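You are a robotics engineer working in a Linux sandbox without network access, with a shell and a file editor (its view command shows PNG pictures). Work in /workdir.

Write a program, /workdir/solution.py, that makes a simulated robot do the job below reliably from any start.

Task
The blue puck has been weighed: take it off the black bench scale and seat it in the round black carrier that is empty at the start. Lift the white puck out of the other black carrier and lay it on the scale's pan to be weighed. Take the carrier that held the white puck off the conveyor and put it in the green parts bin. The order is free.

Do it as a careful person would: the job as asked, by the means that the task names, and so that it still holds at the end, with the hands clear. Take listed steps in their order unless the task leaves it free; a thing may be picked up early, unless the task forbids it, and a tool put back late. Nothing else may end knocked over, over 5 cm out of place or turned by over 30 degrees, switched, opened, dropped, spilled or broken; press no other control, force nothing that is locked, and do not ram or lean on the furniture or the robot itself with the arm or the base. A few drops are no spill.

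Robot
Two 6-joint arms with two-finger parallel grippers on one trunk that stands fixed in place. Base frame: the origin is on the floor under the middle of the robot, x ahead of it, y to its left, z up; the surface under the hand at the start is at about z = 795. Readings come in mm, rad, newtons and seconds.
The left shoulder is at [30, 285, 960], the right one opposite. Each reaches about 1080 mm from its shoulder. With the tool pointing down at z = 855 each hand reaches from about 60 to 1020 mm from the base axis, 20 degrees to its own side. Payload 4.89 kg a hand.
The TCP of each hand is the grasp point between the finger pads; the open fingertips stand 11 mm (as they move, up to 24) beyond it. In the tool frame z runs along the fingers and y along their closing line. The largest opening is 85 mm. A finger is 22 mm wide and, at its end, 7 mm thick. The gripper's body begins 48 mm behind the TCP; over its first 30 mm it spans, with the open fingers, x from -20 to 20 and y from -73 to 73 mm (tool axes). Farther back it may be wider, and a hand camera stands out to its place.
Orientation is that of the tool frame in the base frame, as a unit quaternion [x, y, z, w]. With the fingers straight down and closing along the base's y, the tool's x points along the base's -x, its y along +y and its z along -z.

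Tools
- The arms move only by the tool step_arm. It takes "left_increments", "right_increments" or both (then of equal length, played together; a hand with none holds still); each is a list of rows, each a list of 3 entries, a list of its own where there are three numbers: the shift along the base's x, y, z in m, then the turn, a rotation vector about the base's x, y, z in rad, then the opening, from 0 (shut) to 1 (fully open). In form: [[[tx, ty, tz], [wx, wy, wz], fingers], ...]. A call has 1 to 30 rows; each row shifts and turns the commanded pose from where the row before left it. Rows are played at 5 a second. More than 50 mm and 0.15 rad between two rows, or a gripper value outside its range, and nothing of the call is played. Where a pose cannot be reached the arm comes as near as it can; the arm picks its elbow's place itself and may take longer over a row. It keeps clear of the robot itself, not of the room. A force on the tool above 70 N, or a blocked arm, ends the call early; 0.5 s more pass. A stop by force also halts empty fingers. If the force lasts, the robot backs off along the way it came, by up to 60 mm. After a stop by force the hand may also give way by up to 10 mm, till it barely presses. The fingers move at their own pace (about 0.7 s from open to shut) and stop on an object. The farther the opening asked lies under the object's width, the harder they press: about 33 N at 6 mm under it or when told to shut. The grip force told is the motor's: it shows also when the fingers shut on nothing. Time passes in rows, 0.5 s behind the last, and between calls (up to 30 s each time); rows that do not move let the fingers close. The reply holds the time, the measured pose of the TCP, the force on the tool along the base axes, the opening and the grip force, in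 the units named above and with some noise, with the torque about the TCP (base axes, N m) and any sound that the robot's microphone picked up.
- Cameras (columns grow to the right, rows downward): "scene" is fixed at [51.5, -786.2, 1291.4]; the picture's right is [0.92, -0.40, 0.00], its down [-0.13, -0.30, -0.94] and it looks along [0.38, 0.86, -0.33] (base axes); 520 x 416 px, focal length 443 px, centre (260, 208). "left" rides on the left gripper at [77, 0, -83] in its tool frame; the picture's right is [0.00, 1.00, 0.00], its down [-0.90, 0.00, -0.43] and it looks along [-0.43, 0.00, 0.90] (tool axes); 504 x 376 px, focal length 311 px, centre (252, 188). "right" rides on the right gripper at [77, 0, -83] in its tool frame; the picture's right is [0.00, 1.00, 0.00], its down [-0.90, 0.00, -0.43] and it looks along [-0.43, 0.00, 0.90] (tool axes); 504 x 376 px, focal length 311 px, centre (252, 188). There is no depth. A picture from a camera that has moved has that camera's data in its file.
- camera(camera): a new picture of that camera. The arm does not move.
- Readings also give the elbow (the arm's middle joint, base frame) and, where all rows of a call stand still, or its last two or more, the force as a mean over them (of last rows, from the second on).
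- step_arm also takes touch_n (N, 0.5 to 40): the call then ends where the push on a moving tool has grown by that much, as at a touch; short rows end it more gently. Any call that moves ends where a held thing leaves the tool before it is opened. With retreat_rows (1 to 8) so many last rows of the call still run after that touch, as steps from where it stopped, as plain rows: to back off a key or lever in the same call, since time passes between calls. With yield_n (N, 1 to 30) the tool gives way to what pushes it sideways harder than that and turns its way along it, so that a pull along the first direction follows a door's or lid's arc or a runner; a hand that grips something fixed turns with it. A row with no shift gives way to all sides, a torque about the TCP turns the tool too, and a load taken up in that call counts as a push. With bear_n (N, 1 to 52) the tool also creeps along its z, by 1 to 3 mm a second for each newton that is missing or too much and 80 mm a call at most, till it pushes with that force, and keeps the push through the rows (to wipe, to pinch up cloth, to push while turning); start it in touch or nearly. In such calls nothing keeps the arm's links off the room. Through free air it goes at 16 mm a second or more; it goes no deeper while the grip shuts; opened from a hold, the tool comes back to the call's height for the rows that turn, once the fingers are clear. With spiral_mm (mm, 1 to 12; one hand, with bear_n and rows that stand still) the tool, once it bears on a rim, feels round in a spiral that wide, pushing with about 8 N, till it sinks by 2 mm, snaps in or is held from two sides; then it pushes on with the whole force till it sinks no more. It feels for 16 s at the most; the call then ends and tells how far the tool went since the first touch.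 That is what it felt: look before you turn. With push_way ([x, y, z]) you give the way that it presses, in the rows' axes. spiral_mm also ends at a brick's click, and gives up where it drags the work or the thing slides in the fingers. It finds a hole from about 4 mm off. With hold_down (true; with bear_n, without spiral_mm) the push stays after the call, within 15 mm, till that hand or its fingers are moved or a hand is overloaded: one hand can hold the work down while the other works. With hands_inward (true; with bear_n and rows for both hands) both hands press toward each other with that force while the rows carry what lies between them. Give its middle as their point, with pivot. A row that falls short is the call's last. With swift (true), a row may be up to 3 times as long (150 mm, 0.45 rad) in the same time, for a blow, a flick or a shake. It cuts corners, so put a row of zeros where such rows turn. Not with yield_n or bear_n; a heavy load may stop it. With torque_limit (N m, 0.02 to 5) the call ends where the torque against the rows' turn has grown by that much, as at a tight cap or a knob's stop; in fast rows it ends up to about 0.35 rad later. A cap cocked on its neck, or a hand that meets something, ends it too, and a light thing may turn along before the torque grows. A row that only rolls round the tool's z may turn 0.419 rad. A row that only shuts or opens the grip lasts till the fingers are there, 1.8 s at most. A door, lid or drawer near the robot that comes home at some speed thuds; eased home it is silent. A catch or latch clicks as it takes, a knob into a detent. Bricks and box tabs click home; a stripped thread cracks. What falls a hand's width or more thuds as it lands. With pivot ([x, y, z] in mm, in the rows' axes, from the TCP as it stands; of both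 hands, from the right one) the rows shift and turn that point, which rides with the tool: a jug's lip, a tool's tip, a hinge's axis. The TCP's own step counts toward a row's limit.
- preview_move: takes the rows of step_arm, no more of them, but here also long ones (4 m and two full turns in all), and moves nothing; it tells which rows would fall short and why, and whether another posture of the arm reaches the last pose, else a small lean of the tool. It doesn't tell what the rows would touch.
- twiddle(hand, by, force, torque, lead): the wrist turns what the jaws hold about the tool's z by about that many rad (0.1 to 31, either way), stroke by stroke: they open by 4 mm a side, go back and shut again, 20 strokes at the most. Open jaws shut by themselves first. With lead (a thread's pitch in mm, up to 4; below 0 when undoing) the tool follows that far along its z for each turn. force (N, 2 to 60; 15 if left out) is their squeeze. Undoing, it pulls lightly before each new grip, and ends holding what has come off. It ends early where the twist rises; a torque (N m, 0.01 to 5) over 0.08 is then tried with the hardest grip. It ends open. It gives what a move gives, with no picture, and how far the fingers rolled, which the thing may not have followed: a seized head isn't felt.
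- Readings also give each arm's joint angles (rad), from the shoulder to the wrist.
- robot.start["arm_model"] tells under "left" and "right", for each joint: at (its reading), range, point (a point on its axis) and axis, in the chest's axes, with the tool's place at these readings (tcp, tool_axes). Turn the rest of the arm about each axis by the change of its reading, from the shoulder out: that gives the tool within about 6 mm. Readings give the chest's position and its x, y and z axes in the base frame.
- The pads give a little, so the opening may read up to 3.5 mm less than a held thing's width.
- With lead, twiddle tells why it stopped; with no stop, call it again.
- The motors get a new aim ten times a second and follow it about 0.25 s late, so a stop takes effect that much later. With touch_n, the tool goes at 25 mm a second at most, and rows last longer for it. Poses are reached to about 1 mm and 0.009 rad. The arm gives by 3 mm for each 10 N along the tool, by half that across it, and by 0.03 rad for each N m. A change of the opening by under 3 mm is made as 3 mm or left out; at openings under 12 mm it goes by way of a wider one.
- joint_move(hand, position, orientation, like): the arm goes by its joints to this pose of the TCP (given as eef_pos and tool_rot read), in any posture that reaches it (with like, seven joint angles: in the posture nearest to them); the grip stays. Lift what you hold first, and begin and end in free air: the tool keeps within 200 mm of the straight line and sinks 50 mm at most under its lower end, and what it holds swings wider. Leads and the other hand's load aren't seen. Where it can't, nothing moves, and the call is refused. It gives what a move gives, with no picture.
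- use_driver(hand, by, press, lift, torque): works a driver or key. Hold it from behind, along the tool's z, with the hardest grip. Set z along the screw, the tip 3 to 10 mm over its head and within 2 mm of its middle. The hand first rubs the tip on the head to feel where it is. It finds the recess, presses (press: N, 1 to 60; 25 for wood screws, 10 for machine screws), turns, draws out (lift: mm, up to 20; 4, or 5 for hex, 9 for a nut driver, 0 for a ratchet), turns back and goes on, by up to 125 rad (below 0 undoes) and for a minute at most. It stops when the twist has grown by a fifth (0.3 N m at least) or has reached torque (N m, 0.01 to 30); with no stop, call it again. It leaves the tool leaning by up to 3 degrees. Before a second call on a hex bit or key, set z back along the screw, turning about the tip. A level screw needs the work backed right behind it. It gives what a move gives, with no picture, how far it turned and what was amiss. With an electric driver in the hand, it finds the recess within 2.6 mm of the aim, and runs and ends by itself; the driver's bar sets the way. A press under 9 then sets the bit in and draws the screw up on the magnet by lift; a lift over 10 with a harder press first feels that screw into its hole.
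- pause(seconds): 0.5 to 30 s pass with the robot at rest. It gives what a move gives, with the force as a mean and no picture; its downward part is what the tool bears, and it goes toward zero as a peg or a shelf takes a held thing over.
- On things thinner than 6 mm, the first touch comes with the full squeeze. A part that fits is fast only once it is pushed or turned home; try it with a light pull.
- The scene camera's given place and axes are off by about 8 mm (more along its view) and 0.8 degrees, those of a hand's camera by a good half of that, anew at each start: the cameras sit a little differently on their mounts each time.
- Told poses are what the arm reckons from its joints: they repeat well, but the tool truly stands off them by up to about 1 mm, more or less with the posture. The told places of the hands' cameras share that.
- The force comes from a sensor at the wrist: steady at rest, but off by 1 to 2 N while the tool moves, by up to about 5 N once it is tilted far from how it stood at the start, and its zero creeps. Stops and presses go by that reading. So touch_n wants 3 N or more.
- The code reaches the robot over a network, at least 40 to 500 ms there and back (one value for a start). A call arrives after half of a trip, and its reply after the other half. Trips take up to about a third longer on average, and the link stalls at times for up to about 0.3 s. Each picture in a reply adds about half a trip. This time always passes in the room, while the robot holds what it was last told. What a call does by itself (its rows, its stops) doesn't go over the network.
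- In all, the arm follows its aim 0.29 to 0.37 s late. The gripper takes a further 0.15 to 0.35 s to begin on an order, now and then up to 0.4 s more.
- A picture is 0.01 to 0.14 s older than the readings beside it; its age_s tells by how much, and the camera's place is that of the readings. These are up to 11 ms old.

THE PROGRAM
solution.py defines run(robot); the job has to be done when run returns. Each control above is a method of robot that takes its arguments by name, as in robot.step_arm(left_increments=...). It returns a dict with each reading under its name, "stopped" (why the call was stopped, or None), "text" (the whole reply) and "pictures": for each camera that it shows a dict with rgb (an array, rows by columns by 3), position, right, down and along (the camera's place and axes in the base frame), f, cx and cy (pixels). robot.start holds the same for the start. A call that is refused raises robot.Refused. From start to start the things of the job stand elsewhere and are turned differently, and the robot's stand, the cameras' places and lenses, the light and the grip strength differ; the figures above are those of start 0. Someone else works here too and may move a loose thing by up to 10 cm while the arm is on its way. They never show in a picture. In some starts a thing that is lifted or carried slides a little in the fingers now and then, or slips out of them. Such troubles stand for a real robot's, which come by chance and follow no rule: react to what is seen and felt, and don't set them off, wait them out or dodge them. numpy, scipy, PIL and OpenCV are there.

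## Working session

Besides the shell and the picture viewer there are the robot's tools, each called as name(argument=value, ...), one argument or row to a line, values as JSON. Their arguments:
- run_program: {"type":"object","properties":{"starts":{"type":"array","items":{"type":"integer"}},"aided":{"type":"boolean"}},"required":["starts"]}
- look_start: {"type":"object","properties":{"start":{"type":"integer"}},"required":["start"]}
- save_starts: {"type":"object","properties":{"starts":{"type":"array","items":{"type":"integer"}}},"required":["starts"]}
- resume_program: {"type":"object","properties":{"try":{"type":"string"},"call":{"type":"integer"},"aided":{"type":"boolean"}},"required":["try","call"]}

Start 0 reads:
time: 0.0
left_eef_pos: [430.2, 200.4, 1240.5]
left_tool_rot: [0.0, 1.0, 0.0, -0.001]
left_wrist_force: [0.0, 0.0, 0.0]
left_ft_torque: [0.0, 0.0, 0.0]
left_opening: 85.1
left_gripper_force: 0.0
left_joint angles: [0.218, -0.162, 0.0, 1.466, 1.302, 1.571, 0.218]
left_elbow: [-9.0, 427.9, 1379.2]
right_eef_pos: [574.5, -336.6, 1175.3]
right_tool_rot: [0.001, 1.0, 0.0, 0.0]
right_wrist_force: [0.0, 0.0, 0.0]
right_ft_torque: [0.0, 0.0, 0.0]
right_opening: 85.1
right_gripper_force: 0.1
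right_joint angles: [-0.099, 0.031, 0.0, 1.457, 1.487, 1.571, -0.098]
right_elbow: [73.9, -413.9, 1385.1]
chest position: [0.3, 0.1, 960.0]
chest axes: [[1.0, -0.0002, 0.0], [0.0002, 1.0, 0.0], [0.0, 0.0, 1.0]]
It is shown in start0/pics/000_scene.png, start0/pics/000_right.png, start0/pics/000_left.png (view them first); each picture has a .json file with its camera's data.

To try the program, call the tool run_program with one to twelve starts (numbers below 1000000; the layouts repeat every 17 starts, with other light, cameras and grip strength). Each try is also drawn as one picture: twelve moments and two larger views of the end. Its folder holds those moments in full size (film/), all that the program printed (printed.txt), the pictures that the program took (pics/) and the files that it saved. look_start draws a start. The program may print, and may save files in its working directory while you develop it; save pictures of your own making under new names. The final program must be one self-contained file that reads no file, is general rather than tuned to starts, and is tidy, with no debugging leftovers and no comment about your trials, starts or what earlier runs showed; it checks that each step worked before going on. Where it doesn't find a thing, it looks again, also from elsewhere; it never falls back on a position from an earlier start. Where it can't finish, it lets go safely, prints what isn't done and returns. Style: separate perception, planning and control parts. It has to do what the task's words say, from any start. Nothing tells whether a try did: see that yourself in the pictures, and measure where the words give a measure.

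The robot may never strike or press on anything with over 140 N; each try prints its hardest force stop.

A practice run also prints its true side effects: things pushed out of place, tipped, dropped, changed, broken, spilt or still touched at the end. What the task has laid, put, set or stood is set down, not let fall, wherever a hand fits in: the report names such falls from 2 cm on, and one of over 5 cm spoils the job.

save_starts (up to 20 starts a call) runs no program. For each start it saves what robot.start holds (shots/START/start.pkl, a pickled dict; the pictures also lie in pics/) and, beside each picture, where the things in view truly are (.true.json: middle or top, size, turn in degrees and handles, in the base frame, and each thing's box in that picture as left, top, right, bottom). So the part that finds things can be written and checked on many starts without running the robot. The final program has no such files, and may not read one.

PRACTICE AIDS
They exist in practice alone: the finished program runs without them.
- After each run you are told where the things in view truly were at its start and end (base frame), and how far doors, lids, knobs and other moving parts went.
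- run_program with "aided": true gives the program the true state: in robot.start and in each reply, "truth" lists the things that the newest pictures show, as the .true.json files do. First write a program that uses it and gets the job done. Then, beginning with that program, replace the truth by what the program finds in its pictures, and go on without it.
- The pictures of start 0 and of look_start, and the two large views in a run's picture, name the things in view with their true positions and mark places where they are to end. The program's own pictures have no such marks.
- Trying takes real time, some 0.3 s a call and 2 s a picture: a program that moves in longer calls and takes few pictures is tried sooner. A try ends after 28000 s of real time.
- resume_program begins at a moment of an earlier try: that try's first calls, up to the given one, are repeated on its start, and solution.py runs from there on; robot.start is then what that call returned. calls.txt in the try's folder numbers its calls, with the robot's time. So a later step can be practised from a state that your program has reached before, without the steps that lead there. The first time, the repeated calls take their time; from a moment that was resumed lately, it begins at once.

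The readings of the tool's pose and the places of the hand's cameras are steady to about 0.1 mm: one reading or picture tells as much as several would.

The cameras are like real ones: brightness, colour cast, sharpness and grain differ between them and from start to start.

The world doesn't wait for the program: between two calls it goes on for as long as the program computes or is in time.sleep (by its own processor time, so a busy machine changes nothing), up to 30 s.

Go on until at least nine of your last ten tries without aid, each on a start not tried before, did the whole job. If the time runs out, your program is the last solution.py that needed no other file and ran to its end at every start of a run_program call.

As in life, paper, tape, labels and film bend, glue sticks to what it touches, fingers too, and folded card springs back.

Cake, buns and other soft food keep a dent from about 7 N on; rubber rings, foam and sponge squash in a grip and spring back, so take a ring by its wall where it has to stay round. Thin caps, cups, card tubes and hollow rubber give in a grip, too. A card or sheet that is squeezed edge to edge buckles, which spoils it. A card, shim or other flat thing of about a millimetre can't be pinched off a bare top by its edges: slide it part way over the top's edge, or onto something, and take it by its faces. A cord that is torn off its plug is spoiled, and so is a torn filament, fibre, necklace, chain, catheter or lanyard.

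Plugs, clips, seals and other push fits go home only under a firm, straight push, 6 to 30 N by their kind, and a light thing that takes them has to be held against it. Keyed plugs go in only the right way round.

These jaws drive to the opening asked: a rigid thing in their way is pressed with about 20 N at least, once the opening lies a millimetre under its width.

```bash
cd /workdir; ls -laR . | head -50; cat start0/pics/*.json; nproc; python3 -c "import cv2, scipy, numpy; print(cv2.__version__, scipy.__version__, numpy.__version__)"
```

```text
.:
total 16
drwxr-xr-x  4 agent agent 4096 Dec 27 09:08 .
drwxr-xr-x 22 root  root  4096 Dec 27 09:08 ..
drwxr-xr-x  2 agent agent 4096 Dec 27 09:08 pics
drwxr-xr-x  3 agent agent 4096 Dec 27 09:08 start0

./pics:
total 8
drwxr-xr-x 2 agent agent 4096 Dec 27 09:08 .
drwxr-xr-x 4 agent agent 4096 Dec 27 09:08 ..

./start0:
total 12
drwxr-xr-x 3 agent agent 4096 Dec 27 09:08 .
drwxr-xr-x 4 agent agent 4096 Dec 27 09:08 ..
drwxr-xr-x 2 agent agent 4096 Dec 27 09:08 pics

./start0/pics:
total 840
drwxr-xr-x 2 agent agent   4096 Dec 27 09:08 .
drwxr-xr-x 3 agent agent   4096 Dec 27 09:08 ..
-rw-r--r-- 1 agent agent    193 Jan  1  1970 000_left.json
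-rw-r--r-- 1 agent agent 236854 Jan  1  1970 000_left.png
-rw-r--r-- 1 agent agent    192 Jan  1  1970 000_right.json
-rw-r--r-- 1 agent agent 254052 Jan  1  1970 000_right.png
-rw-r--r-- 1 agent agent    196 Jan  1  1970 000_scene.json
-rw-r--r-- 1 agent agent 343098 Jan  1  1970 000_scene.png
{"position": [353.5, 200.6, 1324.7], "right": [0.0003, 1.0, -0.0015], "down": [0.9036, 0.0004, 0.4285], "along": [0.4285, -0.0015, -0.9036], "f": 311.1, "cx": 252.0, "cy": 188.0, "age_s": 0.02}{"position": [499.1, -335.7, 1258.8], "right": [0.0012, 1.0, -0.0007], "down": [0.9029, -0.0008, 0.43], "along": [0.43, -0.0011, -0.9029], "f": 311.1, "cx": 252.0, "cy": 188.0, "age_s": 0.041}{"position": [51.5, -786.2, 1291.4], "right": [0.9159, -0.4015, 0.0], "down": [-0.1335, -0.3045, -0.9431], "along": [0.3787, 0.8638, -0.3324], "f": 443.0, "cx": 260.0, "cy": 208.0, "age_s": 0.093}2
4.12.0 1.16.1 2.3.5
```

View /workdir/start0/pics/000_scene.png

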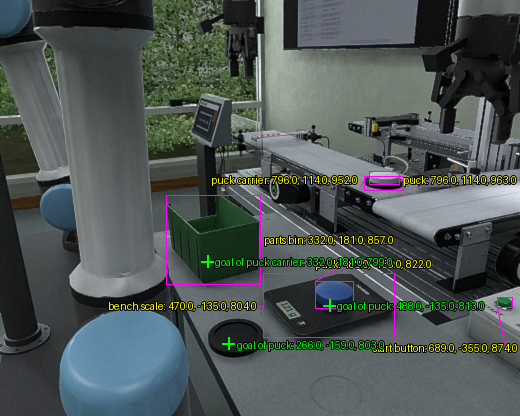

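View /workdir/start0/pics/000_right.png

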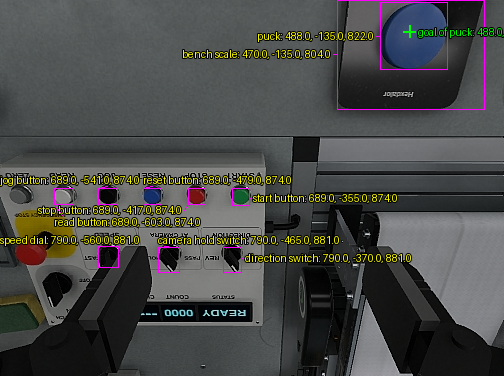

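View /workdir/start0/pics/000_left.png

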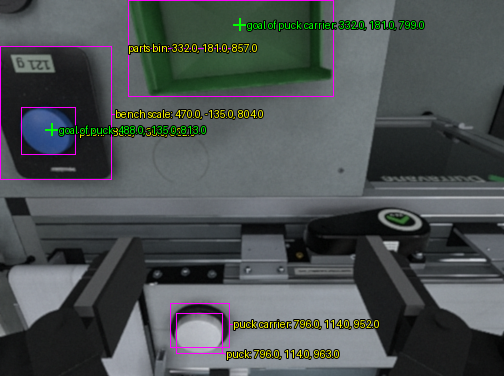

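save_starts(
  starts=[0,1,2,3,4,5,6,7,8,9,10,11,12,13,14,15,16],
)

```text
shots/0: start.pkl, pics/000_scene.true.json, pics/000_right.true.json, pics/000_left.true.json
shots/1: start.pkl, pics/000_scene.true.json, pics/000_right.true.json, pics/000_left.true.json
shots/2: start.pkl, pics/000_scene.true.json, pics/000_right.true.json, pics/000_left.true.json
shots/3: start.pkl, pics/000_scene.true.json, pics/000_right.true.json, pics/000_left.true.json
shots/4: start.pkl, pics/000_scene.true.json, pics/000_right.true.json, pics/000_left.true.json
shots/5: start.pkl, pics/000_scene.true.json, pics/000_right.true.json, pics/000_left.true.json
shots/6: start.pkl, pics/000_scene.true.json, pics/000_right.true.json, pics/000_left.true.json
shots/7: start.pkl, pics/000_scene.true.json, pics/000_right.true.json, pics/000_left.true.json
shots/8: start.pkl, pics/000_scene.true.json, pics/000_right.true.json, pics/000_left.true.json
shots/9: start.pkl, pics/000_scene.true.json, pics/000_right.true.json, pics/000_left.true.json
shots/10: start.pkl, pics/000_scene.true.json, pics/000_right.true.json, pics/000_left.true.json
shots/11: start.pkl, pics/000_scene.true.json, pics/000_right.true.json, pics/000_left.true.json
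shots/12: start.pkl, pics/000_scene.true.json, pics/000_right.true.json, pics/000_left.true.json
shots/13: start.pkl, pics/000_scene.true.json, pics/000_right.true.json, pics/000_left.true.json
shots/14: start.pkl, pics/000_scene.true.json, pics/000_right.true.json, pics/000_left.true.json
shots/15: start.pkl, pics/000_scene.true.json, pics/000_right.true.json, pics/000_left.true.json
shots/16: start.pkl, pics/000_scene.true.json, pics/000_right.true.json, pics/000_left.true.json
```

```bash
cd /workdir; ls shots/0 shots/0/pics; cat shots/0/pics/000_scene.true.json; echo; cat shots/0/pics/000_left.true.json; echo; python3 -c "
import pickle
s=pickle.load(open('shots/0/start.pkl','rb'))
for k,v in s.items():
    if k=='pictures':
        for c,p in v.items(): print(c,{kk:(vv if kk!='rgb' else vv.shape) for kk,vv in p.items()})
    else: print(k,repr(v))
"
```

```text
shots/0:
pics
start.pkl

shots/0/pics:
000_left.json
000_left.png
000_left.true.json
000_right.json
000_right.png
000_right.true.json
000_scene.json
000_scene.png
000_scene.true.json
{"time_s": 0.0, "things": [{"name": "puck", "centre": [488.0, -135.0, 822.0], "size": [76.0, 76.0, 19.0], "yaw": -90.0, "tilt": 0, "foot_top_z": [813.0, 832.0], "box": [315, 281, 353, 308]}, {"name": "carrier", "top": [266.0, -159.0, 803.0], "size": [79.0, 79.0], "yaw": 57.0}, {"name": "puck", "centre": [796.0, 114.0, 963.0], "size": [76.0, 76.0, 19.0], "yaw": -90.0, "tilt": 0, "foot_top_z": [953.0, 972.0], "box": [369, 171, 399, 184]}, {"name": "bench scale pan", "top": [488.0, -135.0, 813.0], "size": [146.0, 140.0], "yaw": -90.0}, {"name": "puck carrier", "centre": [796.0, 114.0, 952.0], "size": [100.0, 100.0, 13.0], "yaw": -90.0, "tilt": 0, "foot_top_z": [945.0, 958.0], "box": [364, 176, 403, 190]}, {"name": "good bin", "top":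 [332.0, 181.0, 799.0], "size": [136.0, 221.0], "yaw": -175.0}, {"name": "start button", "centre": [689.0, -355.0, 874.0], "handles": [[689.0, -355.0, 878.0]], "moves": "slides", "axis": [0.0, 0.0, -1.0], "now": -0.0, "shut_open": [0.0, 4.0], "box": [497, 297, 512, 307]}, {"name": "stop button", "centre": [689.0, -417.0, 874.0], "handles": [[689.0, -417.0, 878.0]], "moves": "slides", "axis": [0.0, 0.0, -1.0], "now": -0.0, "shut_open": [0.0, 4.0]}, {"name": "reset button", "centre": [689.0, -479.0, 874.0], "handles": [[689.0, -479.0, 878.0]], "moves": "slides", "axis": [0.0, 0.0, -1.0], "now": -0.0, "shut_open": [0.0, 4.0]}, {"name": "direction switch", "centre": [790.0, -370.0, 881.0], "handles": [[790.0, -370.0, 887.0]], "moves": "turns", "axis": [0.0, 0.0, -1.0], "pivot": [790.0, -370.0, 865.0], "now": -30.0, "shut_open": [-30.0, 30.0]}, {"name": "jog button", "centre": [689.0, -541.0, 874.0], "handles": [[689.0, -541.0, 878.0]], "moves": "slides", "axis": [0.0, 0.0, -1.0], "now": -0.0, "shut_open": [0.0, 4.0]}, {"name": "camera hold switch", "centre": [790.0, -465.0, 881.0], "handles": [[790.0, -465.0, 887.0]], "moves": "turns", "axis": [0.0, 0.0, -1.0], "pivot": [790.0, -465.0, 865.0], "now": -30.0, "shut_open": [-30.0, 30.0]}, {"name": "parts bin", "centre": [332.0, 181.0, 857.0], "size": [150.0, 235.0, 125.0], "yaw": -175.0, "tilt": 0, "foot_top_z": [795.0, 920.0], "handles": [[322.0, 295.0, 860.0]], "box": [166, 195, 260, 284]}, {"name": "read button", "centre": [689.0, -603.0, 874.0], "handles": [[689.0, -603.0, 878.0]], "moves": "slides", "axis": [0.0, 0.0, -1.0], "now": -0.0, "shut_open": [0.0, 4.0]}, {"name": "speed dial", "centre": [790.0, -560.0, 881.0], "handles": [[790.0, -560.0, 887.0]], "moves": "turns", "axis": [0.0, 0.0, -1.0], "pivot": [790.0, -560.0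, 865.0], "now": 0.0, "shut_open": [-60.0, 60.0]}, {"name": "bench scale", "centre": [470.0, -135.0, 804.0], "size": [170.0, 220.0, 18.0], "yaw": -90.0, "tilt": 0, "foot_top_z": [795.0, 813.0], "box": [263, 273, 394, 337]}]}
{"time_s": 0.0, "things": [{"name": "puck", "centre": [488.0, -135.0, 822.0], "size": [76.0, 76.0, 19.0], "yaw": -90.0, "tilt": 0, "foot_top_z": [813.0, 832.0], "box": [21, 107, 75, 154]}, {"name": "carrier", "top": [266.0, -159.0, 803.0], "size": [79.0, 79.0], "yaw": 57.0}, {"name": "puck", "centre": [796.0, 114.0, 963.0], "size": [76.0, 76.0, 19.0], "yaw": -90.0, "tilt": 0, "foot_top_z": [953.0, 972.0], "box": [176, 313, 222, 353]}, {"name": "bench scale pan", "top": [488.0, -135.0, 813.0], "size": [146.0, 140.0], "yaw": -90.0}, {"name": "puck carrier", "centre": [796.0, 114.0, 952.0], "size": [100.0, 100.0, 13.0], "yaw": -90.0, "tilt": 0, "foot_top_z": [945.0, 958.0], "box": [170, 303, 229, 347]}, {"name": "good bin", "top": [332.0, 181.0, 799.0], "size": [136.0, 221.0], "yaw": -175.0}, {"name": "start button", "centre": [689.0, -355.0, 874.0], "handles": [[689.0, -355.0, 878.0]], "moves": "slides", "axis": [0.0, 0.0, -1.0], "now": -0.0, "shut_open": [0.0, 4.0]}, {"name": "stop button", "centre": [689.0, -417.0, 874.0], "handles": [[689.0, -417.0, 878.0]], "moves": "slides", "axis": [0.0, 0.0, -1.0], "now": -0.0, "shut_open": [0.0, 4.0]}, {"name": "reset button", "centre": [689.0, -479.0, 874.0], "handles": [[689.0, -479.0, 878.0]], "moves": "slides", "axis": [0.0, 0.0, -1.0], "now": -0.0, "shut_open": [0.0, 4.0]}, {"name": "direction switch", "centre": [790.0, -370.0, 881.0], "handles": [[790.0, -370.0, 887.0]], "moves": "turns", "axis": [0.0, 0.0, -1.0], "pivot": [790.0, -370.0, 865.0], "now": -30.0, "shut_open": [-30.0, 30.0]}, {"name": "jog button",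 "centre": [689.0, -541.0, 874.0], "handles": [[689.0, -541.0, 878.0]], "moves": "slides", "axis": [0.0, 0.0, -1.0], "now": -0.0, "shut_open": [0.0, 4.0]}, {"name": "camera hold switch", "centre": [790.0, -465.0, 881.0], "handles": [[790.0, -465.0, 887.0]], "moves": "turns", "axis": [0.0, 0.0, -1.0], "pivot": [790.0, -465.0, 865.0], "now": -30.0, "shut_open": [-30.0, 30.0]}, {"name": "parts bin", "centre": [332.0, 181.0, 857.0], "size": [150.0, 235.0, 125.0], "yaw": -175.0, "tilt": 0, "foot_top_z": [795.0, 920.0], "handles": [[322.0, 295.0, 860.0]], "box": [128, 0, 333, 96]}, {"name": "read button", "centre": [689.0, -603.0, 874.0], "handles": [[689.0, -603.0, 878.0]], "moves": "slides", "axis": [0.0, 0.0, -1.0], "now": -0.0, "shut_open": [0.0, 4.0]}, {"name": "speed dial", "centre": [790.0, -560.0, 881.0], "handles": [[790.0, -560.0, 887.0]], "moves": "turns", "axis": [0.0, 0.0, -1.0], "pivot": [790.0, -560.0, 865.0], "now": 0.0, "shut_open": [-60.0, 60.0]}, {"name": "bench scale", "centre": [470.0, -135.0, 804.0], "size": [170.0, 220.0, 18.0], "yaw": -90.0, "tilt": 0, "foot_top_z": [795.0, 813.0], "box": [0, 46, 111, 179]}]}
stopped None
text 'time: 0.0\nleft_eef_pos: [430.2, 200.4, 1240.5]\nleft_tool_rot: [0.0, 1.0, 0.0, -0.001]\nleft_wrist_force: [0.0, 0.0, 0.0]\nleft_ft_torque: [0.0, 0.0, 0.0]\nleft_opening: 85.1\nleft_gripper_force: 0.0\nleft_joint angles: [0.218, -0.162, 0.0, 1.466, 1.302, 1.571, 0.218]\nleft_elbow: [-9.0, 427.9, 1379.2]\nright_eef_pos: [574.5, -336.6, 1175.3]\nright_tool_rot: [0.001, 1.0, 0.0, 0.0]\nright_wrist_force: [0.0, 0.0, 0.0]\nright_ft_torque: [0.0, 0.0, 0.0]\nright_opening: 85.1\nright_gripper_force: 0.1\nright_joint angles: [-0.099, 0.031, 0.0, 1.457, 1.487, 1.571, -0.098]\nright_elbow: [73.9, -413.9, 1385.1]\nchest position: [0.3, 0.1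, 960.0]\nchest axes: [[1.0, -0.0002, 0.0], [0.0002, 1.0, 0.0], [0.0, 0.0, 1.0]]'
time 0.0
left_eef_pos [430.2, 200.4, 1240.5]
left_tool_rot [0.0, 1.0, 0.0, -0.001]
left_wrist_force [0.0, 0.0, 0.0]
left_ft_torque [0.0, 0.0, 0.0]
left_opening 85.1
left_gripper_force 0.0
left_joint angles [0.218, -0.162, 0.0, 1.466, 1.302, 1.571, 0.218]
left_elbow [-9.0, 427.9, 1379.2]
right_eef_pos [574.5, -336.6, 1175.3]
right_tool_rot [0.001, 1.0, 0.0, 0.0]
right_wrist_force [0.0, 0.0, 0.0]
right_ft_torque [0.0, 0.0, 0.0]
right_opening 85.1
right_gripper_force 0.1
right_joint angles [-0.099, 0.031, 0.0, 1.457, 1.487, 1.571, -0.098]
right_elbow [73.9, -413.9, 1385.1]
chest position [0.3, 0.1, 960.0]
chest axes [[1.0, -0.0002, 0.0], [0.0002, 1.0, 0.0], [0.0, 0.0, 1.0]]
scene {'position': array([  51.5, -786.2, 1291.4]), 'right': array([ 0.9159, -0.4015,  0.    ]), 'down': array([-0.1335, -0.3045, -0.9431]), 'along': array([ 0.3787,  0.8638, -0.3324]), 'f': 443.0, 'cx': 260.0, 'cy': 208.0, 'age_s': 0.093, 'rgb': (416, 520, 3)}
right {'position': array([ 499.1, -335.7, 1258.8]), 'right': array([ 1.2e-03,  1.0e+00, -7.0e-04]), 'down': array([ 9.029e-01, -8.000e-04,  4.300e-01]), 'along': array([ 0.43  , -0.0011, -0.9029]), 'f': 311.1, 'cx': 252.0, 'cy': 188.0, 'age_s': 0.041, 'rgb': (376, 504, 3)}
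left {'position': array([ 353.5,  200.6, 1324.7]), 'right': array([ 3.0e-04,  1.0e+00, -1.5e-03]), 'down': array([9.036e-01, 4.000e-04, 4.285e-01]), 'along': array([ 0.4285, -0.0015, -0.9036]), 'f': 311.1, 'cx': 252.0, 'cy': 188.0, 'age_s': 0.02, 'rgb': (376, 504, 3)}
arm_model {'left': {'at': [0.21799, -0.16266, 0.0, 1.46625, 1.30219, 1.5701, 0.21817], 'range': [[-2.96706, 2.96706], [-1.65806, 1.95477], [0.0, 0.0], [0.03491, 2.86234], [-1.15192, 4.76475], [-2.96706, 2.96706], [-3.05433, 3.05433]], 'point': [[60.0, 420.0, 0.0], [30.2, 285.3, 0.0], [30.2, 285.3, 0.0], [-8.7, 428.0, 419.4], [360.4, 346.3, 522.9], [333.0, 222.3, 522.9], [430.4, 200.6, 422.7]], 'axis': [[0.0, 0.0, -1.0], [0.2163, 0.9763, 0.0], [0.0, 0.0, 0.0], [0.2163, 0.9763, 0.0], [-0.2163, -0.9763, 0.0], [0.9763, -0.2163, -0.0015], [0.0016, 0.0004, 1.0]], 'slides': [False, False, False, False, False, False, False], 'tcp': [430.2, 200.6, 280.7], 'tool_axes': [[-1.0, -0.0002, 0.0016], [-0.0002, 1.0, -0.0004], [-0.0016, -0.0004, -1.0]]}, 'right': {'at': [-0.09913, 0.03107, 0.0, 1.45665, 1.48772, 1.57062, -0.09826], 'range': [[-2.96706, 2.96706], [-1.65806, 1.95477], [0.0, 0.0], [0.03491, 2.86234], [-1.15192, 4.76475], [-2.96706, 2.96706], [-3.05433, 3.05433]], 'point': [[60.0, -420.0, 0.0], [73.7, -282.7, 0.0], [73.7, -282.7, 0.0], [73.8, -414.3, 424.8], [462.6, -453.0, 457.3], [475.1, -326.7, 457.3], [574.7, -336.5, 357.3]], 'axis': [[0.0, 0.0, 1.0], [0.099, 0.9951, 0.0], [0.0, 0.0, 0.0], [0.099, 0.9951, 0.0], [-0.099, -0.9951, 0.0], [-0.9951, 0.099, -0.0001], [0.0001, 0.0001, -1.0]], 'slides': [False, False, False, False, False, False, False], 'tcp': [574.7, -336.5, 215.3], 'tool_axes': [[-1.0, 0.001, -0.0001], [0.001, 1.0, 0.0001], [0.0001, 0.0001, -1.0]]}}
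```

```bash
cd /workdir; mkdir -p dev; cat > dev/overview.py <<'E'
import pickle, json, numpy as np, cv2, sys
for s in range(17):
    st=pickle.load(open(f'shots/{s}/start.pkl','rb'))
    th={}
    for c in ['scene','left','right']:
        for t in json.load(open(f'shots/{s}/pics/000_{c}.true.json'))['things']:
            key=(t['name'],tuple(t.get('centre',t.get('top'))))
            th[key]=t
    print('---',s,'L',st['left_eef_pos'],st['left_tool_rot'],'R',st['right_eef_pos'],st['right_tool_rot'],'chest',st['chest position'],'scene',st['pictures']['scene']['position'], [round(st['pictures'][c]['f']) for c in ['scene','left','right']])
    for k,t in sorted(th.items()):
        if any(w in k[0] for w in ['button','switch','dial']) and k[0]!='start button': continue
        print('   ',k,t.get('size'),t.get('yaw'),t.get('foot_top_z'))
E
python3 dev/overview.py
cat > dev/mont.py <<'E'
import pickle, numpy as np, cv2
for name,rng in [('a',range(0,6)),('b',range(6,12)),('c',range(12,17))]:
    rows=[]
    for s in rng:
        st=pickle.load(open(f'shots/{s}/start.pkl','rb'))
        ims=[]
        for c in ['scene','left','right']:
            im=st['pictures'][c]['rgb'][:,:,::-1].copy()
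            im=cv2.copyMakeBorder(im,0,416-im.shape[0],0,0,cv2.BORDER_CONSTANT)
            cv2.putText(im,f'{s} {c}',(5,20),0,0.7,(0,255,255),2)
            ims.append(im)
        rows.append(np.hstack(ims))
    cv2.imwrite(f'dev/m_{name}1.png',np.vstack(rows[:3])); cv2.imwrite(f'dev/m_{name}2.png',np.vstack(rows[3:]))
E
python3 dev/mont.py
```

```text
--- 0 L [430.2, 200.4, 1240.5] [0.0, 1.0, 0.0, -0.001] R [574.5, -336.6, 1175.3] [0.001, 1.0, 0.0, 0.0] chest [0.3, 0.1, 960.0] scene [  51.5 -786.2 1291.4] [443, 311, 311]
    ('bench scale', (470.0, -135.0, 804.0)) [170.0, 220.0, 18.0] -90.0 [795.0, 813.0]
    ('bench scale pan', (488.0, -135.0, 813.0)) [146.0, 140.0] -90.0 None
    ('carrier', (266.0, -159.0, 803.0)) [79.0, 79.0] 57.0 None
    ('good bin', (332.0, 181.0, 799.0)) [136.0, 221.0] -175.0 None
    ('parts bin', (332.0, 181.0, 857.0)) [150.0, 235.0, 125.0] -175.0 [795.0, 920.0]
    ('puck', (488.0, -135.0, 822.0)) [76.0, 76.0, 19.0] -90.0 [813.0, 832.0]
    ('puck', (796.0, 114.0, 963.0)) [76.0, 76.0, 19.0] -90.0 [953.0, 972.0]
    ('puck carrier', (796.0, 114.0, 952.0)) [100.0, 100.0, 13.0] -90.0 [945.0, 958.0]
    ('start button', (689.0, -355.0, 874.0)) None None None
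--- 1 L [565.7, 275.6, 1152.8] [0.0, 1.0, -0.001, 0.0] R [447.1, -157.5, 1240.2] [0.001, 1.0, 0.0, 0.001] chest [-0.0, -0.1, 959.9] scene [ 847.3  928.9 1296.1] [499, 311, 311]
    ('bench scale pan', (538.0, -35.0, 813.0)) [146.0, 140.0] -90.0 None
    ('carrier', (451.0, -211.0, 803.0)) [79.0, 79.0] -15.0 None
    ('good bin', (486.0, 321.0, 799.0)) [136.0, 221.0] -37.0 None
    ('parts bin', (486.0, 321.0, 857.0)) [150.0, 235.0, 125.0] -37.0 [795.0, 920.0]
    ('puck', (538.0, -35.0, 822.0)) [76.0, 76.0, 19.0] -90.0 [813.0, 832.0]
    ('puck', (846.0, 214.0, 963.0)) [76.0, 76.0, 19.0] -90.0 [953.0, 972.0]
    ('puck carrier', (451.0, -211.0, 801.0)) [100.0, 100.0, 13.0] -15.0 [795.0, 808.0]
    ('puck carrier', (846.0, 214.0, 952.0)) [100.0, 100.0, 13.0] -90.0 [945.0, 958.0]
--- 2 L [462.2, 106.4, 1208.7] [0.0, 1.0, 0.0, 0.0] R [472.9, -300.3, 1175.0] [0.0, 1.0, 0.0, 0.0] chest [0.1, 0.1, 959.9] scene [  22.5  694.4 1389. ] [392, 311, 311]
    ('bench scale', (520.0, -135.0, 804.0)) [170.0, 220.0, 18.0] -90.0 [795.0, 813.0]
    ('bench scale pan', (538.0, -135.0, 813.0)) [146.0, 140.0] -90.0 None
    ('carrier', (617.0, -356.0, 803.0)) [79.0, 79.0] 138.0 None
    ('good bin', (435.0, 261.0, 799.0)) [136.0, 221.0] 18.0 None
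    ('parts bin', (435.0, 261.0, 857.0)) [150.0, 235.0, 125.0] 18.0 [795.0, 920.0]
    ('puck', (538.0, -135.0, 822.0)) [76.0, 76.0, 19.0] -90.0 [813.0, 832.0]
    ('puck', (846.0, 114.0, 963.0)) [76.0, 76.0, 19.0] -90.0 [953.0, 972.0]
    ('puck carrier', (617.0, -356.0, 801.0)) [100.0, 100.0, 13.0] 138.0 [795.0, 808.0]
    ('puck carrier', (846.0, 114.0, 952.0)) [100.0, 100.0, 13.0] -90.0 [945.0, 958.0]
    ('start button', (739.0, -355.0, 874.0)) None None None
--- 3 L [453.1, 139.1, 1232.5] [0.0, 1.0, 0.0, -0.001] R [517.9, -215.0, 1207.0] [0.001, 1.0, 0.0, 0.0] chest [-0.2, 0.2, 960.2] scene [1106.2 -705.3 1208.7] [449, 311, 311]
    ('bench scale', (520.0, -85.0, 804.0)) [170.0, 220.0, 18.0] -90.0 [795.0, 813.0]
    ('bench scale pan', (538.0, -85.0, 813.0)) [146.0, 140.0] -90.0 None
    ('carrier', (483.0, -320.0, 803.0)) [79.0, 79.0] -7.0 None
    ('good bin', (488.0, 154.0, 799.0)) [136.0, 221.0] -163.0 None
    ('parts bin', (488.0, 154.0, 857.0)) [150.0, 235.0, 125.0] -163.0 [795.0, 920.0]
    ('puck', (538.0, -85.0, 822.0)) [76.0, 76.0, 19.0] -90.0 [813.0, 832.0]
    ('puck', (846.0, 164.0, 963.0)) [76.0, 76.0, 19.0] -90.0 [953.0, 972.0]
    ('puck carrier', (483.0, -320.0, 801.0)) [100.0, 100.0, 13.0] -7.0 [795.0, 808.0]
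    ('puck carrier', (846.0, 164.0, 952.0)) [100.0, 100.0, 13.0] -90.0 [945.0, 958.0]
    ('start button', (739.0, -305.0, 874.0)) None None None
--- 4 L [541.1, 263.6, 1198.9] [0.0, 1.0, 0.0, 0.0] R [379.5, -81.0, 1249.5] [-0.001, 1.0, 0.0, 0.0] chest [0.1, -0.1, 960.0] scene [1050.8  860.3 1321.3] [524, 311, 311]
    ('bench scale pan', (538.0, -35.0, 813.0)) [146.0, 140.0] -90.0 None
    ('carrier', (428.0, -229.0, 803.0)) [79.0, 79.0] 11.0 None
    ('good bin', (465.0, 367.0, 799.0)) [136.0, 221.0] 145.0 None
    ('parts bin', (465.0, 367.0, 857.0)) [150.0, 235.0, 125.0] 145.0 [795.0, 920.0]
    ('puck', (538.0, -35.0, 822.0)) [76.0, 76.0, 19.0] -90.0 [813.0, 832.0]
    ('puck', (846.0, 214.0, 963.0)) [76.0, 76.0, 19.0] -90.0 [953.0, 972.0]
    ('puck carrier', (846.0, 214.0, 952.0)) [100.0, 100.0, 13.0] -90.0 [945.0, 958.0]
--- 5 L [576.1, 318.8, 1193.5] [0.0, 1.0, -0.001, 0.0] R [437.1, -184.6, 1224.2] [0.0, 1.0, 0.0, 0.001] chest [-0.1, -0.0, 960.1] scene [1033.5  825.1 1416. ] [470, 311, 311]
    ('bench scale', (570.0, -85.0, 804.0)) [170.0, 220.0, 18.0] -90.0 [795.0, 813.0]
    ('bench scale pan', (588.0, -85.0, 813.0)) [146.0, 140.0] -90.0 None
    ('carrier', (688.0, -290.0, 803.0)) [79.0, 79.0] 123.0 None
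    ('good bin', (485.0, 375.0, 799.0)) [136.0, 221.0] -174.0 None
    ('parts bin', (485.0, 375.0, 857.0)) [150.0, 235.0, 125.0] -174.0 [795.0, 920.0]
    ('puck', (588.0, -85.0, 822.0)) [76.0, 76.0, 19.0] -90.0 [813.0, 832.0]
    ('puck', (896.0, 164.0, 963.0)) [76.0, 76.0, 19.0] -90.0 [953.0, 972.0]
    ('puck carrier', (896.0, 164.0, 952.0)) [100.0, 100.0, 13.0] -90.0 [945.0, 958.0]
--- 6 L [432.9, 194.4, 1255.0] [0.0, 1.0, 0.0, 0.0] R [444.5, -165.8, 1222.5] [0.0, 1.0, 0.0, 0.001] chest [-0.0, -0.0, 959.9] scene [ 767.  -866.5 1216.4] [471, 311, 311]
    ('bench scale', (570.0, -85.0, 804.0)) [170.0, 220.0, 18.0] -90.0 [795.0, 813.0]
    ('bench scale pan', (588.0, -85.0, 813.0)) [146.0, 140.0] -90.0 None
    ('carrier', (606.0, -272.0, 803.0)) [79.0, 79.0] -81.0 None
    ('good bin', (487.0, 167.0, 799.0)) [136.0, 221.0] 57.0 None
    ('parts bin', (487.0, 167.0, 857.0)) [150.0, 235.0, 125.0] 57.0 [795.0, 920.0]
    ('puck', (588.0, -85.0, 822.0)) [76.0, 76.0, 19.0] -90.0 [813.0, 832.0]
    ('puck', (896.0, 164.0, 963.0)) [76.0, 76.0, 19.0] -90.0 [953.0, 972.0]
    ('puck carrier', (896.0, 164.0, 952.0)) [100.0, 100.0, 13.0] -90.0 [945.0, 958.0]
--- 7 L [494.0, 264.6, 1162.5] [0.0, 1.0, 0.0, 0.0] R [543.5, -133.0, 1156.2] [0.0, 1.0, 0.0, -0.001] chest [-0.1, 0.1, 960.0] scene [ 282.4  976.  1283.4] [415, 311, 311]
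    ('bench scale', (520.0, -35.0, 804.0)) [170.0, 220.0, 18.0] -90.0 [795.0, 813.0]
    ('bench scale pan', (538.0, -35.0, 813.0)) [146.0, 140.0] -90.0 None
    ('carrier', (484.0, -203.0, 803.0)) [79.0, 79.0] 0.0 None
    ('good bin', (395.0, 380.0, 799.0)) [136.0, 221.0] -2.0 None
    ('parts bin', (395.0, 380.0, 857.0)) [150.0, 235.0, 125.0] -2.0 [795.0, 920.0]
    ('puck', (538.0, -35.0, 822.0)) [76.0, 76.0, 19.0] -90.0 [813.0, 832.0]
    ('puck', (846.0, 214.0, 963.0)) [76.0, 76.0, 19.0] -90.0 [953.0, 972.0]
    ('puck carrier', (484.0, -203.0, 801.0)) [100.0, 100.0, 13.0] 0.0 [795.0, 808.0]
    ('puck carrier', (846.0, 214.0, 952.0)) [100.0, 100.0, 13.0] -90.0 [945.0, 958.0]
    ('start button', (739.0, -255.0, 874.0)) None None None
--- 8 L [372.5, 109.1, 1241.1] [0.0, 1.0, 0.0, 0.0] R [536.4, -315.3, 1185.8] [0.0, 1.0, 0.0, 0.0] chest [0.1, -0.1, 960.0] scene [ 1.0000e+00 -6.5960e+02  1.2137e+03] [523, 311, 311]
    ('bench scale pan', (538.0, -85.0, 813.0)) [146.0, 140.0] -90.0 None
    ('carrier', (576.0, -272.0, 803.0)) [79.0, 79.0] -52.0 None
    ('good bin', (470.0, 171.0, 799.0)) [136.0, 221.0] 16.0 None
    ('parts bin', (470.0, 171.0, 857.0)) [150.0, 235.0, 125.0] 16.0 [795.0, 920.0]
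    ('puck', (538.0, -85.0, 822.0)) [76.0, 76.0, 19.0] -90.0 [813.0, 832.0]
    ('puck', (846.0, 164.0, 963.0)) [76.0, 76.0, 19.0] -90.0 [953.0, 972.0]
    ('puck carrier', (576.0, -272.0, 801.0)) [100.0, 100.0, 13.0] -52.0 [795.0, 808.0]
    ('puck carrier', (846.0, 164.0, 952.0)) [100.0, 100.0, 13.0] -90.0 [945.0, 958.0]
    ('start button', (739.0, -305.0, 874.0)) None None None
--- 9 L [524.2, 198.0, 1183.2] [0.0, 1.0, 0.0, 0.0] R [436.5, -185.4, 1252.4] [0.0, 1.0, 0.0, 0.0] chest [-0.0, -0.0, 959.9] scene [1043.8  753.3 1355.5] [468, 311, 311]
    ('bench scale pan', (538.0, -135.0, 813.0)) [146.0, 140.0] -90.0 None
    ('carrier', (523.0, -397.0, 803.0)) [79.0, 79.0] 95.0 None
    ('parts bin', (384.0, 289.0, 857.0)) [150.0, 235.0, 125.0] -122.0 [795.0, 920.0]
    ('puck', (538.0, -135.0, 822.0)) [76.0, 76.0, 19.0] -90.0 [813.0, 832.0]
    ('puck', (846.0, 114.0, 963.0)) [76.0, 76.0, 19.0] -90.0 [953.0, 972.0]
    ('puck carrier', (846.0, 114.0, 952.0)) [100.0, 100.0, 13.0] -90.0 [945.0, 958.0]
--- 10 L [518.4, 212.8, 1199.7] [0.001, 1.0, 0.0, 0.0] R [505.4, -242.1, 1175.9] [0.0, 1.0, 0.0, 0.0] chest [-0.1, -0.0, 959.9] scene [1236.7  584.6 1366.5] [549, 311, 311]
    ('bench scale', (520.0, -135.0, 804.0)) [170.0, 220.0, 18.0] -90.0 [795.0, 813.0]
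    ('bench scale pan', (538.0, -135.0, 813.0)) [146.0, 140.0] -90.0 None
    ('carrier', (458.0, -299.0, 803.0)) [79.0, 79.0] -67.0 None
    ('parts bin', (356.0, 312.0, 857.0)) [150.0, 235.0, 125.0] -134.0 [795.0, 920.0]
    ('puck', (538.0, -135.0, 822.0)) [76.0, 76.0, 19.0] -90.0 [813.0, 832.0]
    ('puck', (846.0, 114.0, 963.0)) [76.0, 76.0, 19.0] -90.0 [953.0, 972.0]
    ('puck carrier', (458.0, -299.0, 801.0)) [100.0, 100.0, 13.0] -67.0 [795.0, 808.0]
    ('puck carrier', (846.0, 114.0, 952.0)) [100.0, 100.0, 13.0] -90.0 [945.0, 958.0]
    ('start button', (739.0, -355.0, 874.0)) None None None
--- 11 L [455.1, 130.7, 1187.7] [0.001, 1.0, 0.0, 0.0] R [591.6, -343.1, 1182.1] [0.0, 1.0, 0.0, -0.001] chest [-0.1, -0.1, 960.1] scene [1154.6  641.5 1342.1] [534, 311, 311]
    ('bench scale pan', (488.0, -135.0, 813.0)) [146.0, 140.0] -90.0 None
    ('carrier', (504.0, -310.0, 803.0)) [79.0, 79.0] 121.0 None
    ('good bin', (411.0, 295.0, 799.0)) [136.0, 221.0] 46.0 None
    ('parts bin', (411.0, 295.0, 857.0)) [150.0, 235.0, 125.0] 46.0 [795.0, 920.0]
    ('puck', (488.0, -135.0, 822.0)) [76.0, 76.0, 19.0] -90.0 [813.0, 832.0]
    ('puck', (796.0, 114.0, 963.0)) [76.0, 76.0, 19.0] -90.0 [953.0, 972.0]
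    ('puck carrier', (504.0, -310.0, 801.0)) [100.0, 100.0, 13.0] 121.0 [795.0, 808.0]
    ('puck carrier', (796.0, 114.0, 952.0)) [100.0, 100.0, 13.0] -90.0 [945.0, 958.0]
    ('start button', (689.0, -355.0, 874.0)) None None None
--- 12 L [447.9, 154.8, 1243.2] [0.0, 1.0, -0.001, 0.0] R [584.6, -417.6, 1172.3] [0.0, 1.0, 0.0, 0.0] chest [0.2, -0.0, 959.9] scene [1228.3  518.7 1272.7] [572, 311, 311]
    ('bench scale pan', (588.0, -135.0, 813.0)) [146.0, 140.0] -90.0 None
    ('carrier', (504.0, -365.0, 803.0)) [79.0, 79.0] -120.0 None
    ('good bin', (428.0, 137.0, 799.0)) [136.0, 221.0] -125.0 None
    ('parts bin', (428.0, 137.0, 857.0)) [150.0, 235.0, 125.0] -125.0 [795.0, 920.0]
    ('puck', (588.0, -135.0, 822.0)) [76.0, 76.0, 19.0] -90.0 [813.0, 832.0]
    ('puck', (896.0, 114.0, 963.0)) [76.0, 76.0, 19.0] -90.0 [953.0, 972.0]
    ('puck carrier', (504.0, -365.0, 801.0)) [100.0, 100.0, 13.0] -120.0 [795.0, 808.0]
    ('puck carrier', (896.0, 114.0, 952.0)) [100.0, 100.0, 13.0] -90.0 [945.0, 958.0]
    ('start button', (789.0, -355.0, 874.0)) None None None
--- 13 L [485.8, 280.4, 1165.9] [0.0, 1.0, -0.001, 0.0] R [444.3, -165.2, 1209.4] [0.0, 1.0, 0.0, 0.001] chest [0.2, 0.0, 960.0] scene [1073.6 -600.6 1406.9] [428, 311, 311]
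    ('bench scale', (570.0, -35.0, 804.0)) [170.0, 220.0, 18.0] -90.0 [795.0, 813.0]
    ('bench scale pan', (588.0, -35.0, 813.0)) [146.0, 140.0] -90.0 None
    ('carrier', (640.0, -208.0, 803.0)) [79.0, 79.0] -153.0 None
    ('good bin', (500.0, 422.0, 799.0)) [136.0, 221.0] -72.0 None
    ('parts bin', (500.0, 422.0, 857.0)) [150.0, 235.0, 125.0] -72.0 [795.0, 920.0]
    ('puck', (588.0, -35.0, 822.0)) [76.0, 76.0, 19.0] -90.0 [813.0, 832.0]
    ('puck', (896.0, 214.0, 963.0)) [76.0, 76.0, 19.0] -90.0 [953.0, 972.0]
    ('puck carrier', (896.0, 214.0, 952.0)) [100.0, 100.0, 13.0] -90.0 [945.0, 958.0]
--- 14 L [501.4, 251.0, 1210.7] [0.0, 1.0, 0.0, 0.0] R [517.5, -215.4, 1155.2] [0.0, 1.0, 0.0, 0.0] chest [0.0, 0.0, 960.0] scene [ -28.3  757.6 1203. ] [425, 311, 311]
    ('bench scale', (570.0, -85.0, 804.0)) [170.0, 220.0, 18.0] -90.0 [795.0, 813.0]
    ('bench scale pan', (588.0, -85.0, 813.0)) [146.0, 140.0] -90.0 None
    ('carrier', (605.0, -278.0, 803.0)) [79.0, 79.0] 99.0 None
    ('good bin', (537.0, 370.0, 799.0)) [136.0, 221.0] 21.0 None
    ('parts bin', (537.0, 370.0, 857.0)) [150.0, 235.0, 125.0] 21.0 [795.0, 920.0]
    ('puck', (588.0, -85.0, 822.0)) [76.0, 76.0, 19.0] -90.0 [813.0, 832.0]
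    ('puck', (896.0, 164.0, 963.0)) [76.0, 76.0, 19.0] -90.0 [953.0, 972.0]
    ('puck carrier', (605.0, -278.0, 801.0)) [100.0, 100.0, 13.0] 99.0 [795.0, 808.0]
    ('puck carrier', (896.0, 164.0, 952.0)) [100.0, 100.0, 13.0] -90.0 [945.0, 958.0]
    ('start button', (789.0, -305.0, 874.0)) None None None
--- 15 L [374.1, 102.7, 1233.3] [0.0, 1.0, 0.0, 0.0] R [484.7, -280.7, 1180.0] [-0.001, 1.0, 0.0, -0.001] chest [-0.0, 0.1, 960.0] scene [1440.7  785.5 1300.9] [572, 311, 311]
    ('bench scale', (570.0, -135.0, 804.0)) [170.0, 220.0, 18.0] -90.0 [795.0, 813.0]
    ('bench scale pan', (588.0, -135.0, 813.0)) [146.0, 140.0] -90.0 None
    ('carrier', (370.0, -190.0, 803.0)) [79.0, 79.0] -78.0 None
    ('good bin', (414.0, 150.0, 799.0)) [136.0, 221.0] 107.0 None
    ('parts bin', (414.0, 150.0, 857.0)) [150.0, 235.0, 125.0] 107.0 [795.0, 920.0]
    ('puck', (588.0, -135.0, 822.0)) [76.0, 76.0, 19.0] -90.0 [813.0, 832.0]
    ('puck', (896.0, 114.0, 963.0)) [76.0, 76.0, 19.0] -90.0 [953.0, 972.0]
    ('puck carrier', (370.0, -190.0, 801.0)) [100.0, 100.0, 13.0] -78.0 [795.0, 808.0]
    ('puck carrier', (896.0, 114.0, 952.0)) [100.0, 100.0, 13.0] -90.0 [945.0, 958.0]
    ('start button', (789.0, -355.0, 874.0)) None None None
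--- 16 L [543.9, 135.6, 1158.3] [0.0, 1.0, 0.0, 0.0] R [473.5, -300.5, 1205.7] [0.001, 1.0, 0.0, 0.0] chest [0.0, -0.2, 960.1] scene [1123.4 -686.  1314.6] [460, 311, 311]
    ('bench scale', (470.0, -135.0, 804.0)) [170.0, 220.0, 18.0] -90.0 [795.0, 813.0]
    ('bench scale pan', (488.0, -135.0, 813.0)) [146.0, 140.0] -90.0 None
    ('carrier', (423.0, -389.0, 803.0)) [79.0, 79.0] 54.0 None
    ('parts bin', (304.0, 110.0, 857.0)) [150.0, 235.0, 125.0] -143.0 [795.0, 920.0]
    ('puck', (488.0, -135.0, 822.0)) [76.0, 76.0, 19.0] -90.0 [813.0, 832.0]
    ('puck', (796.0, 114.0, 963.0)) [76.0, 76.0, 19.0] -90.0 [953.0, 972.0]
    ('puck carrier', (423.0, -389.0, 801.0)) [100.0, 100.0, 13.0] 54.0 [795.0, 808.0]
    ('puck carrier', (796.0, 114.0, 952.0)) [100.0, 100.0, 13.0] -90.0 [945.0, 958.0]
    ('start button', (689.0, -355.0, 874.0)) None None None
```

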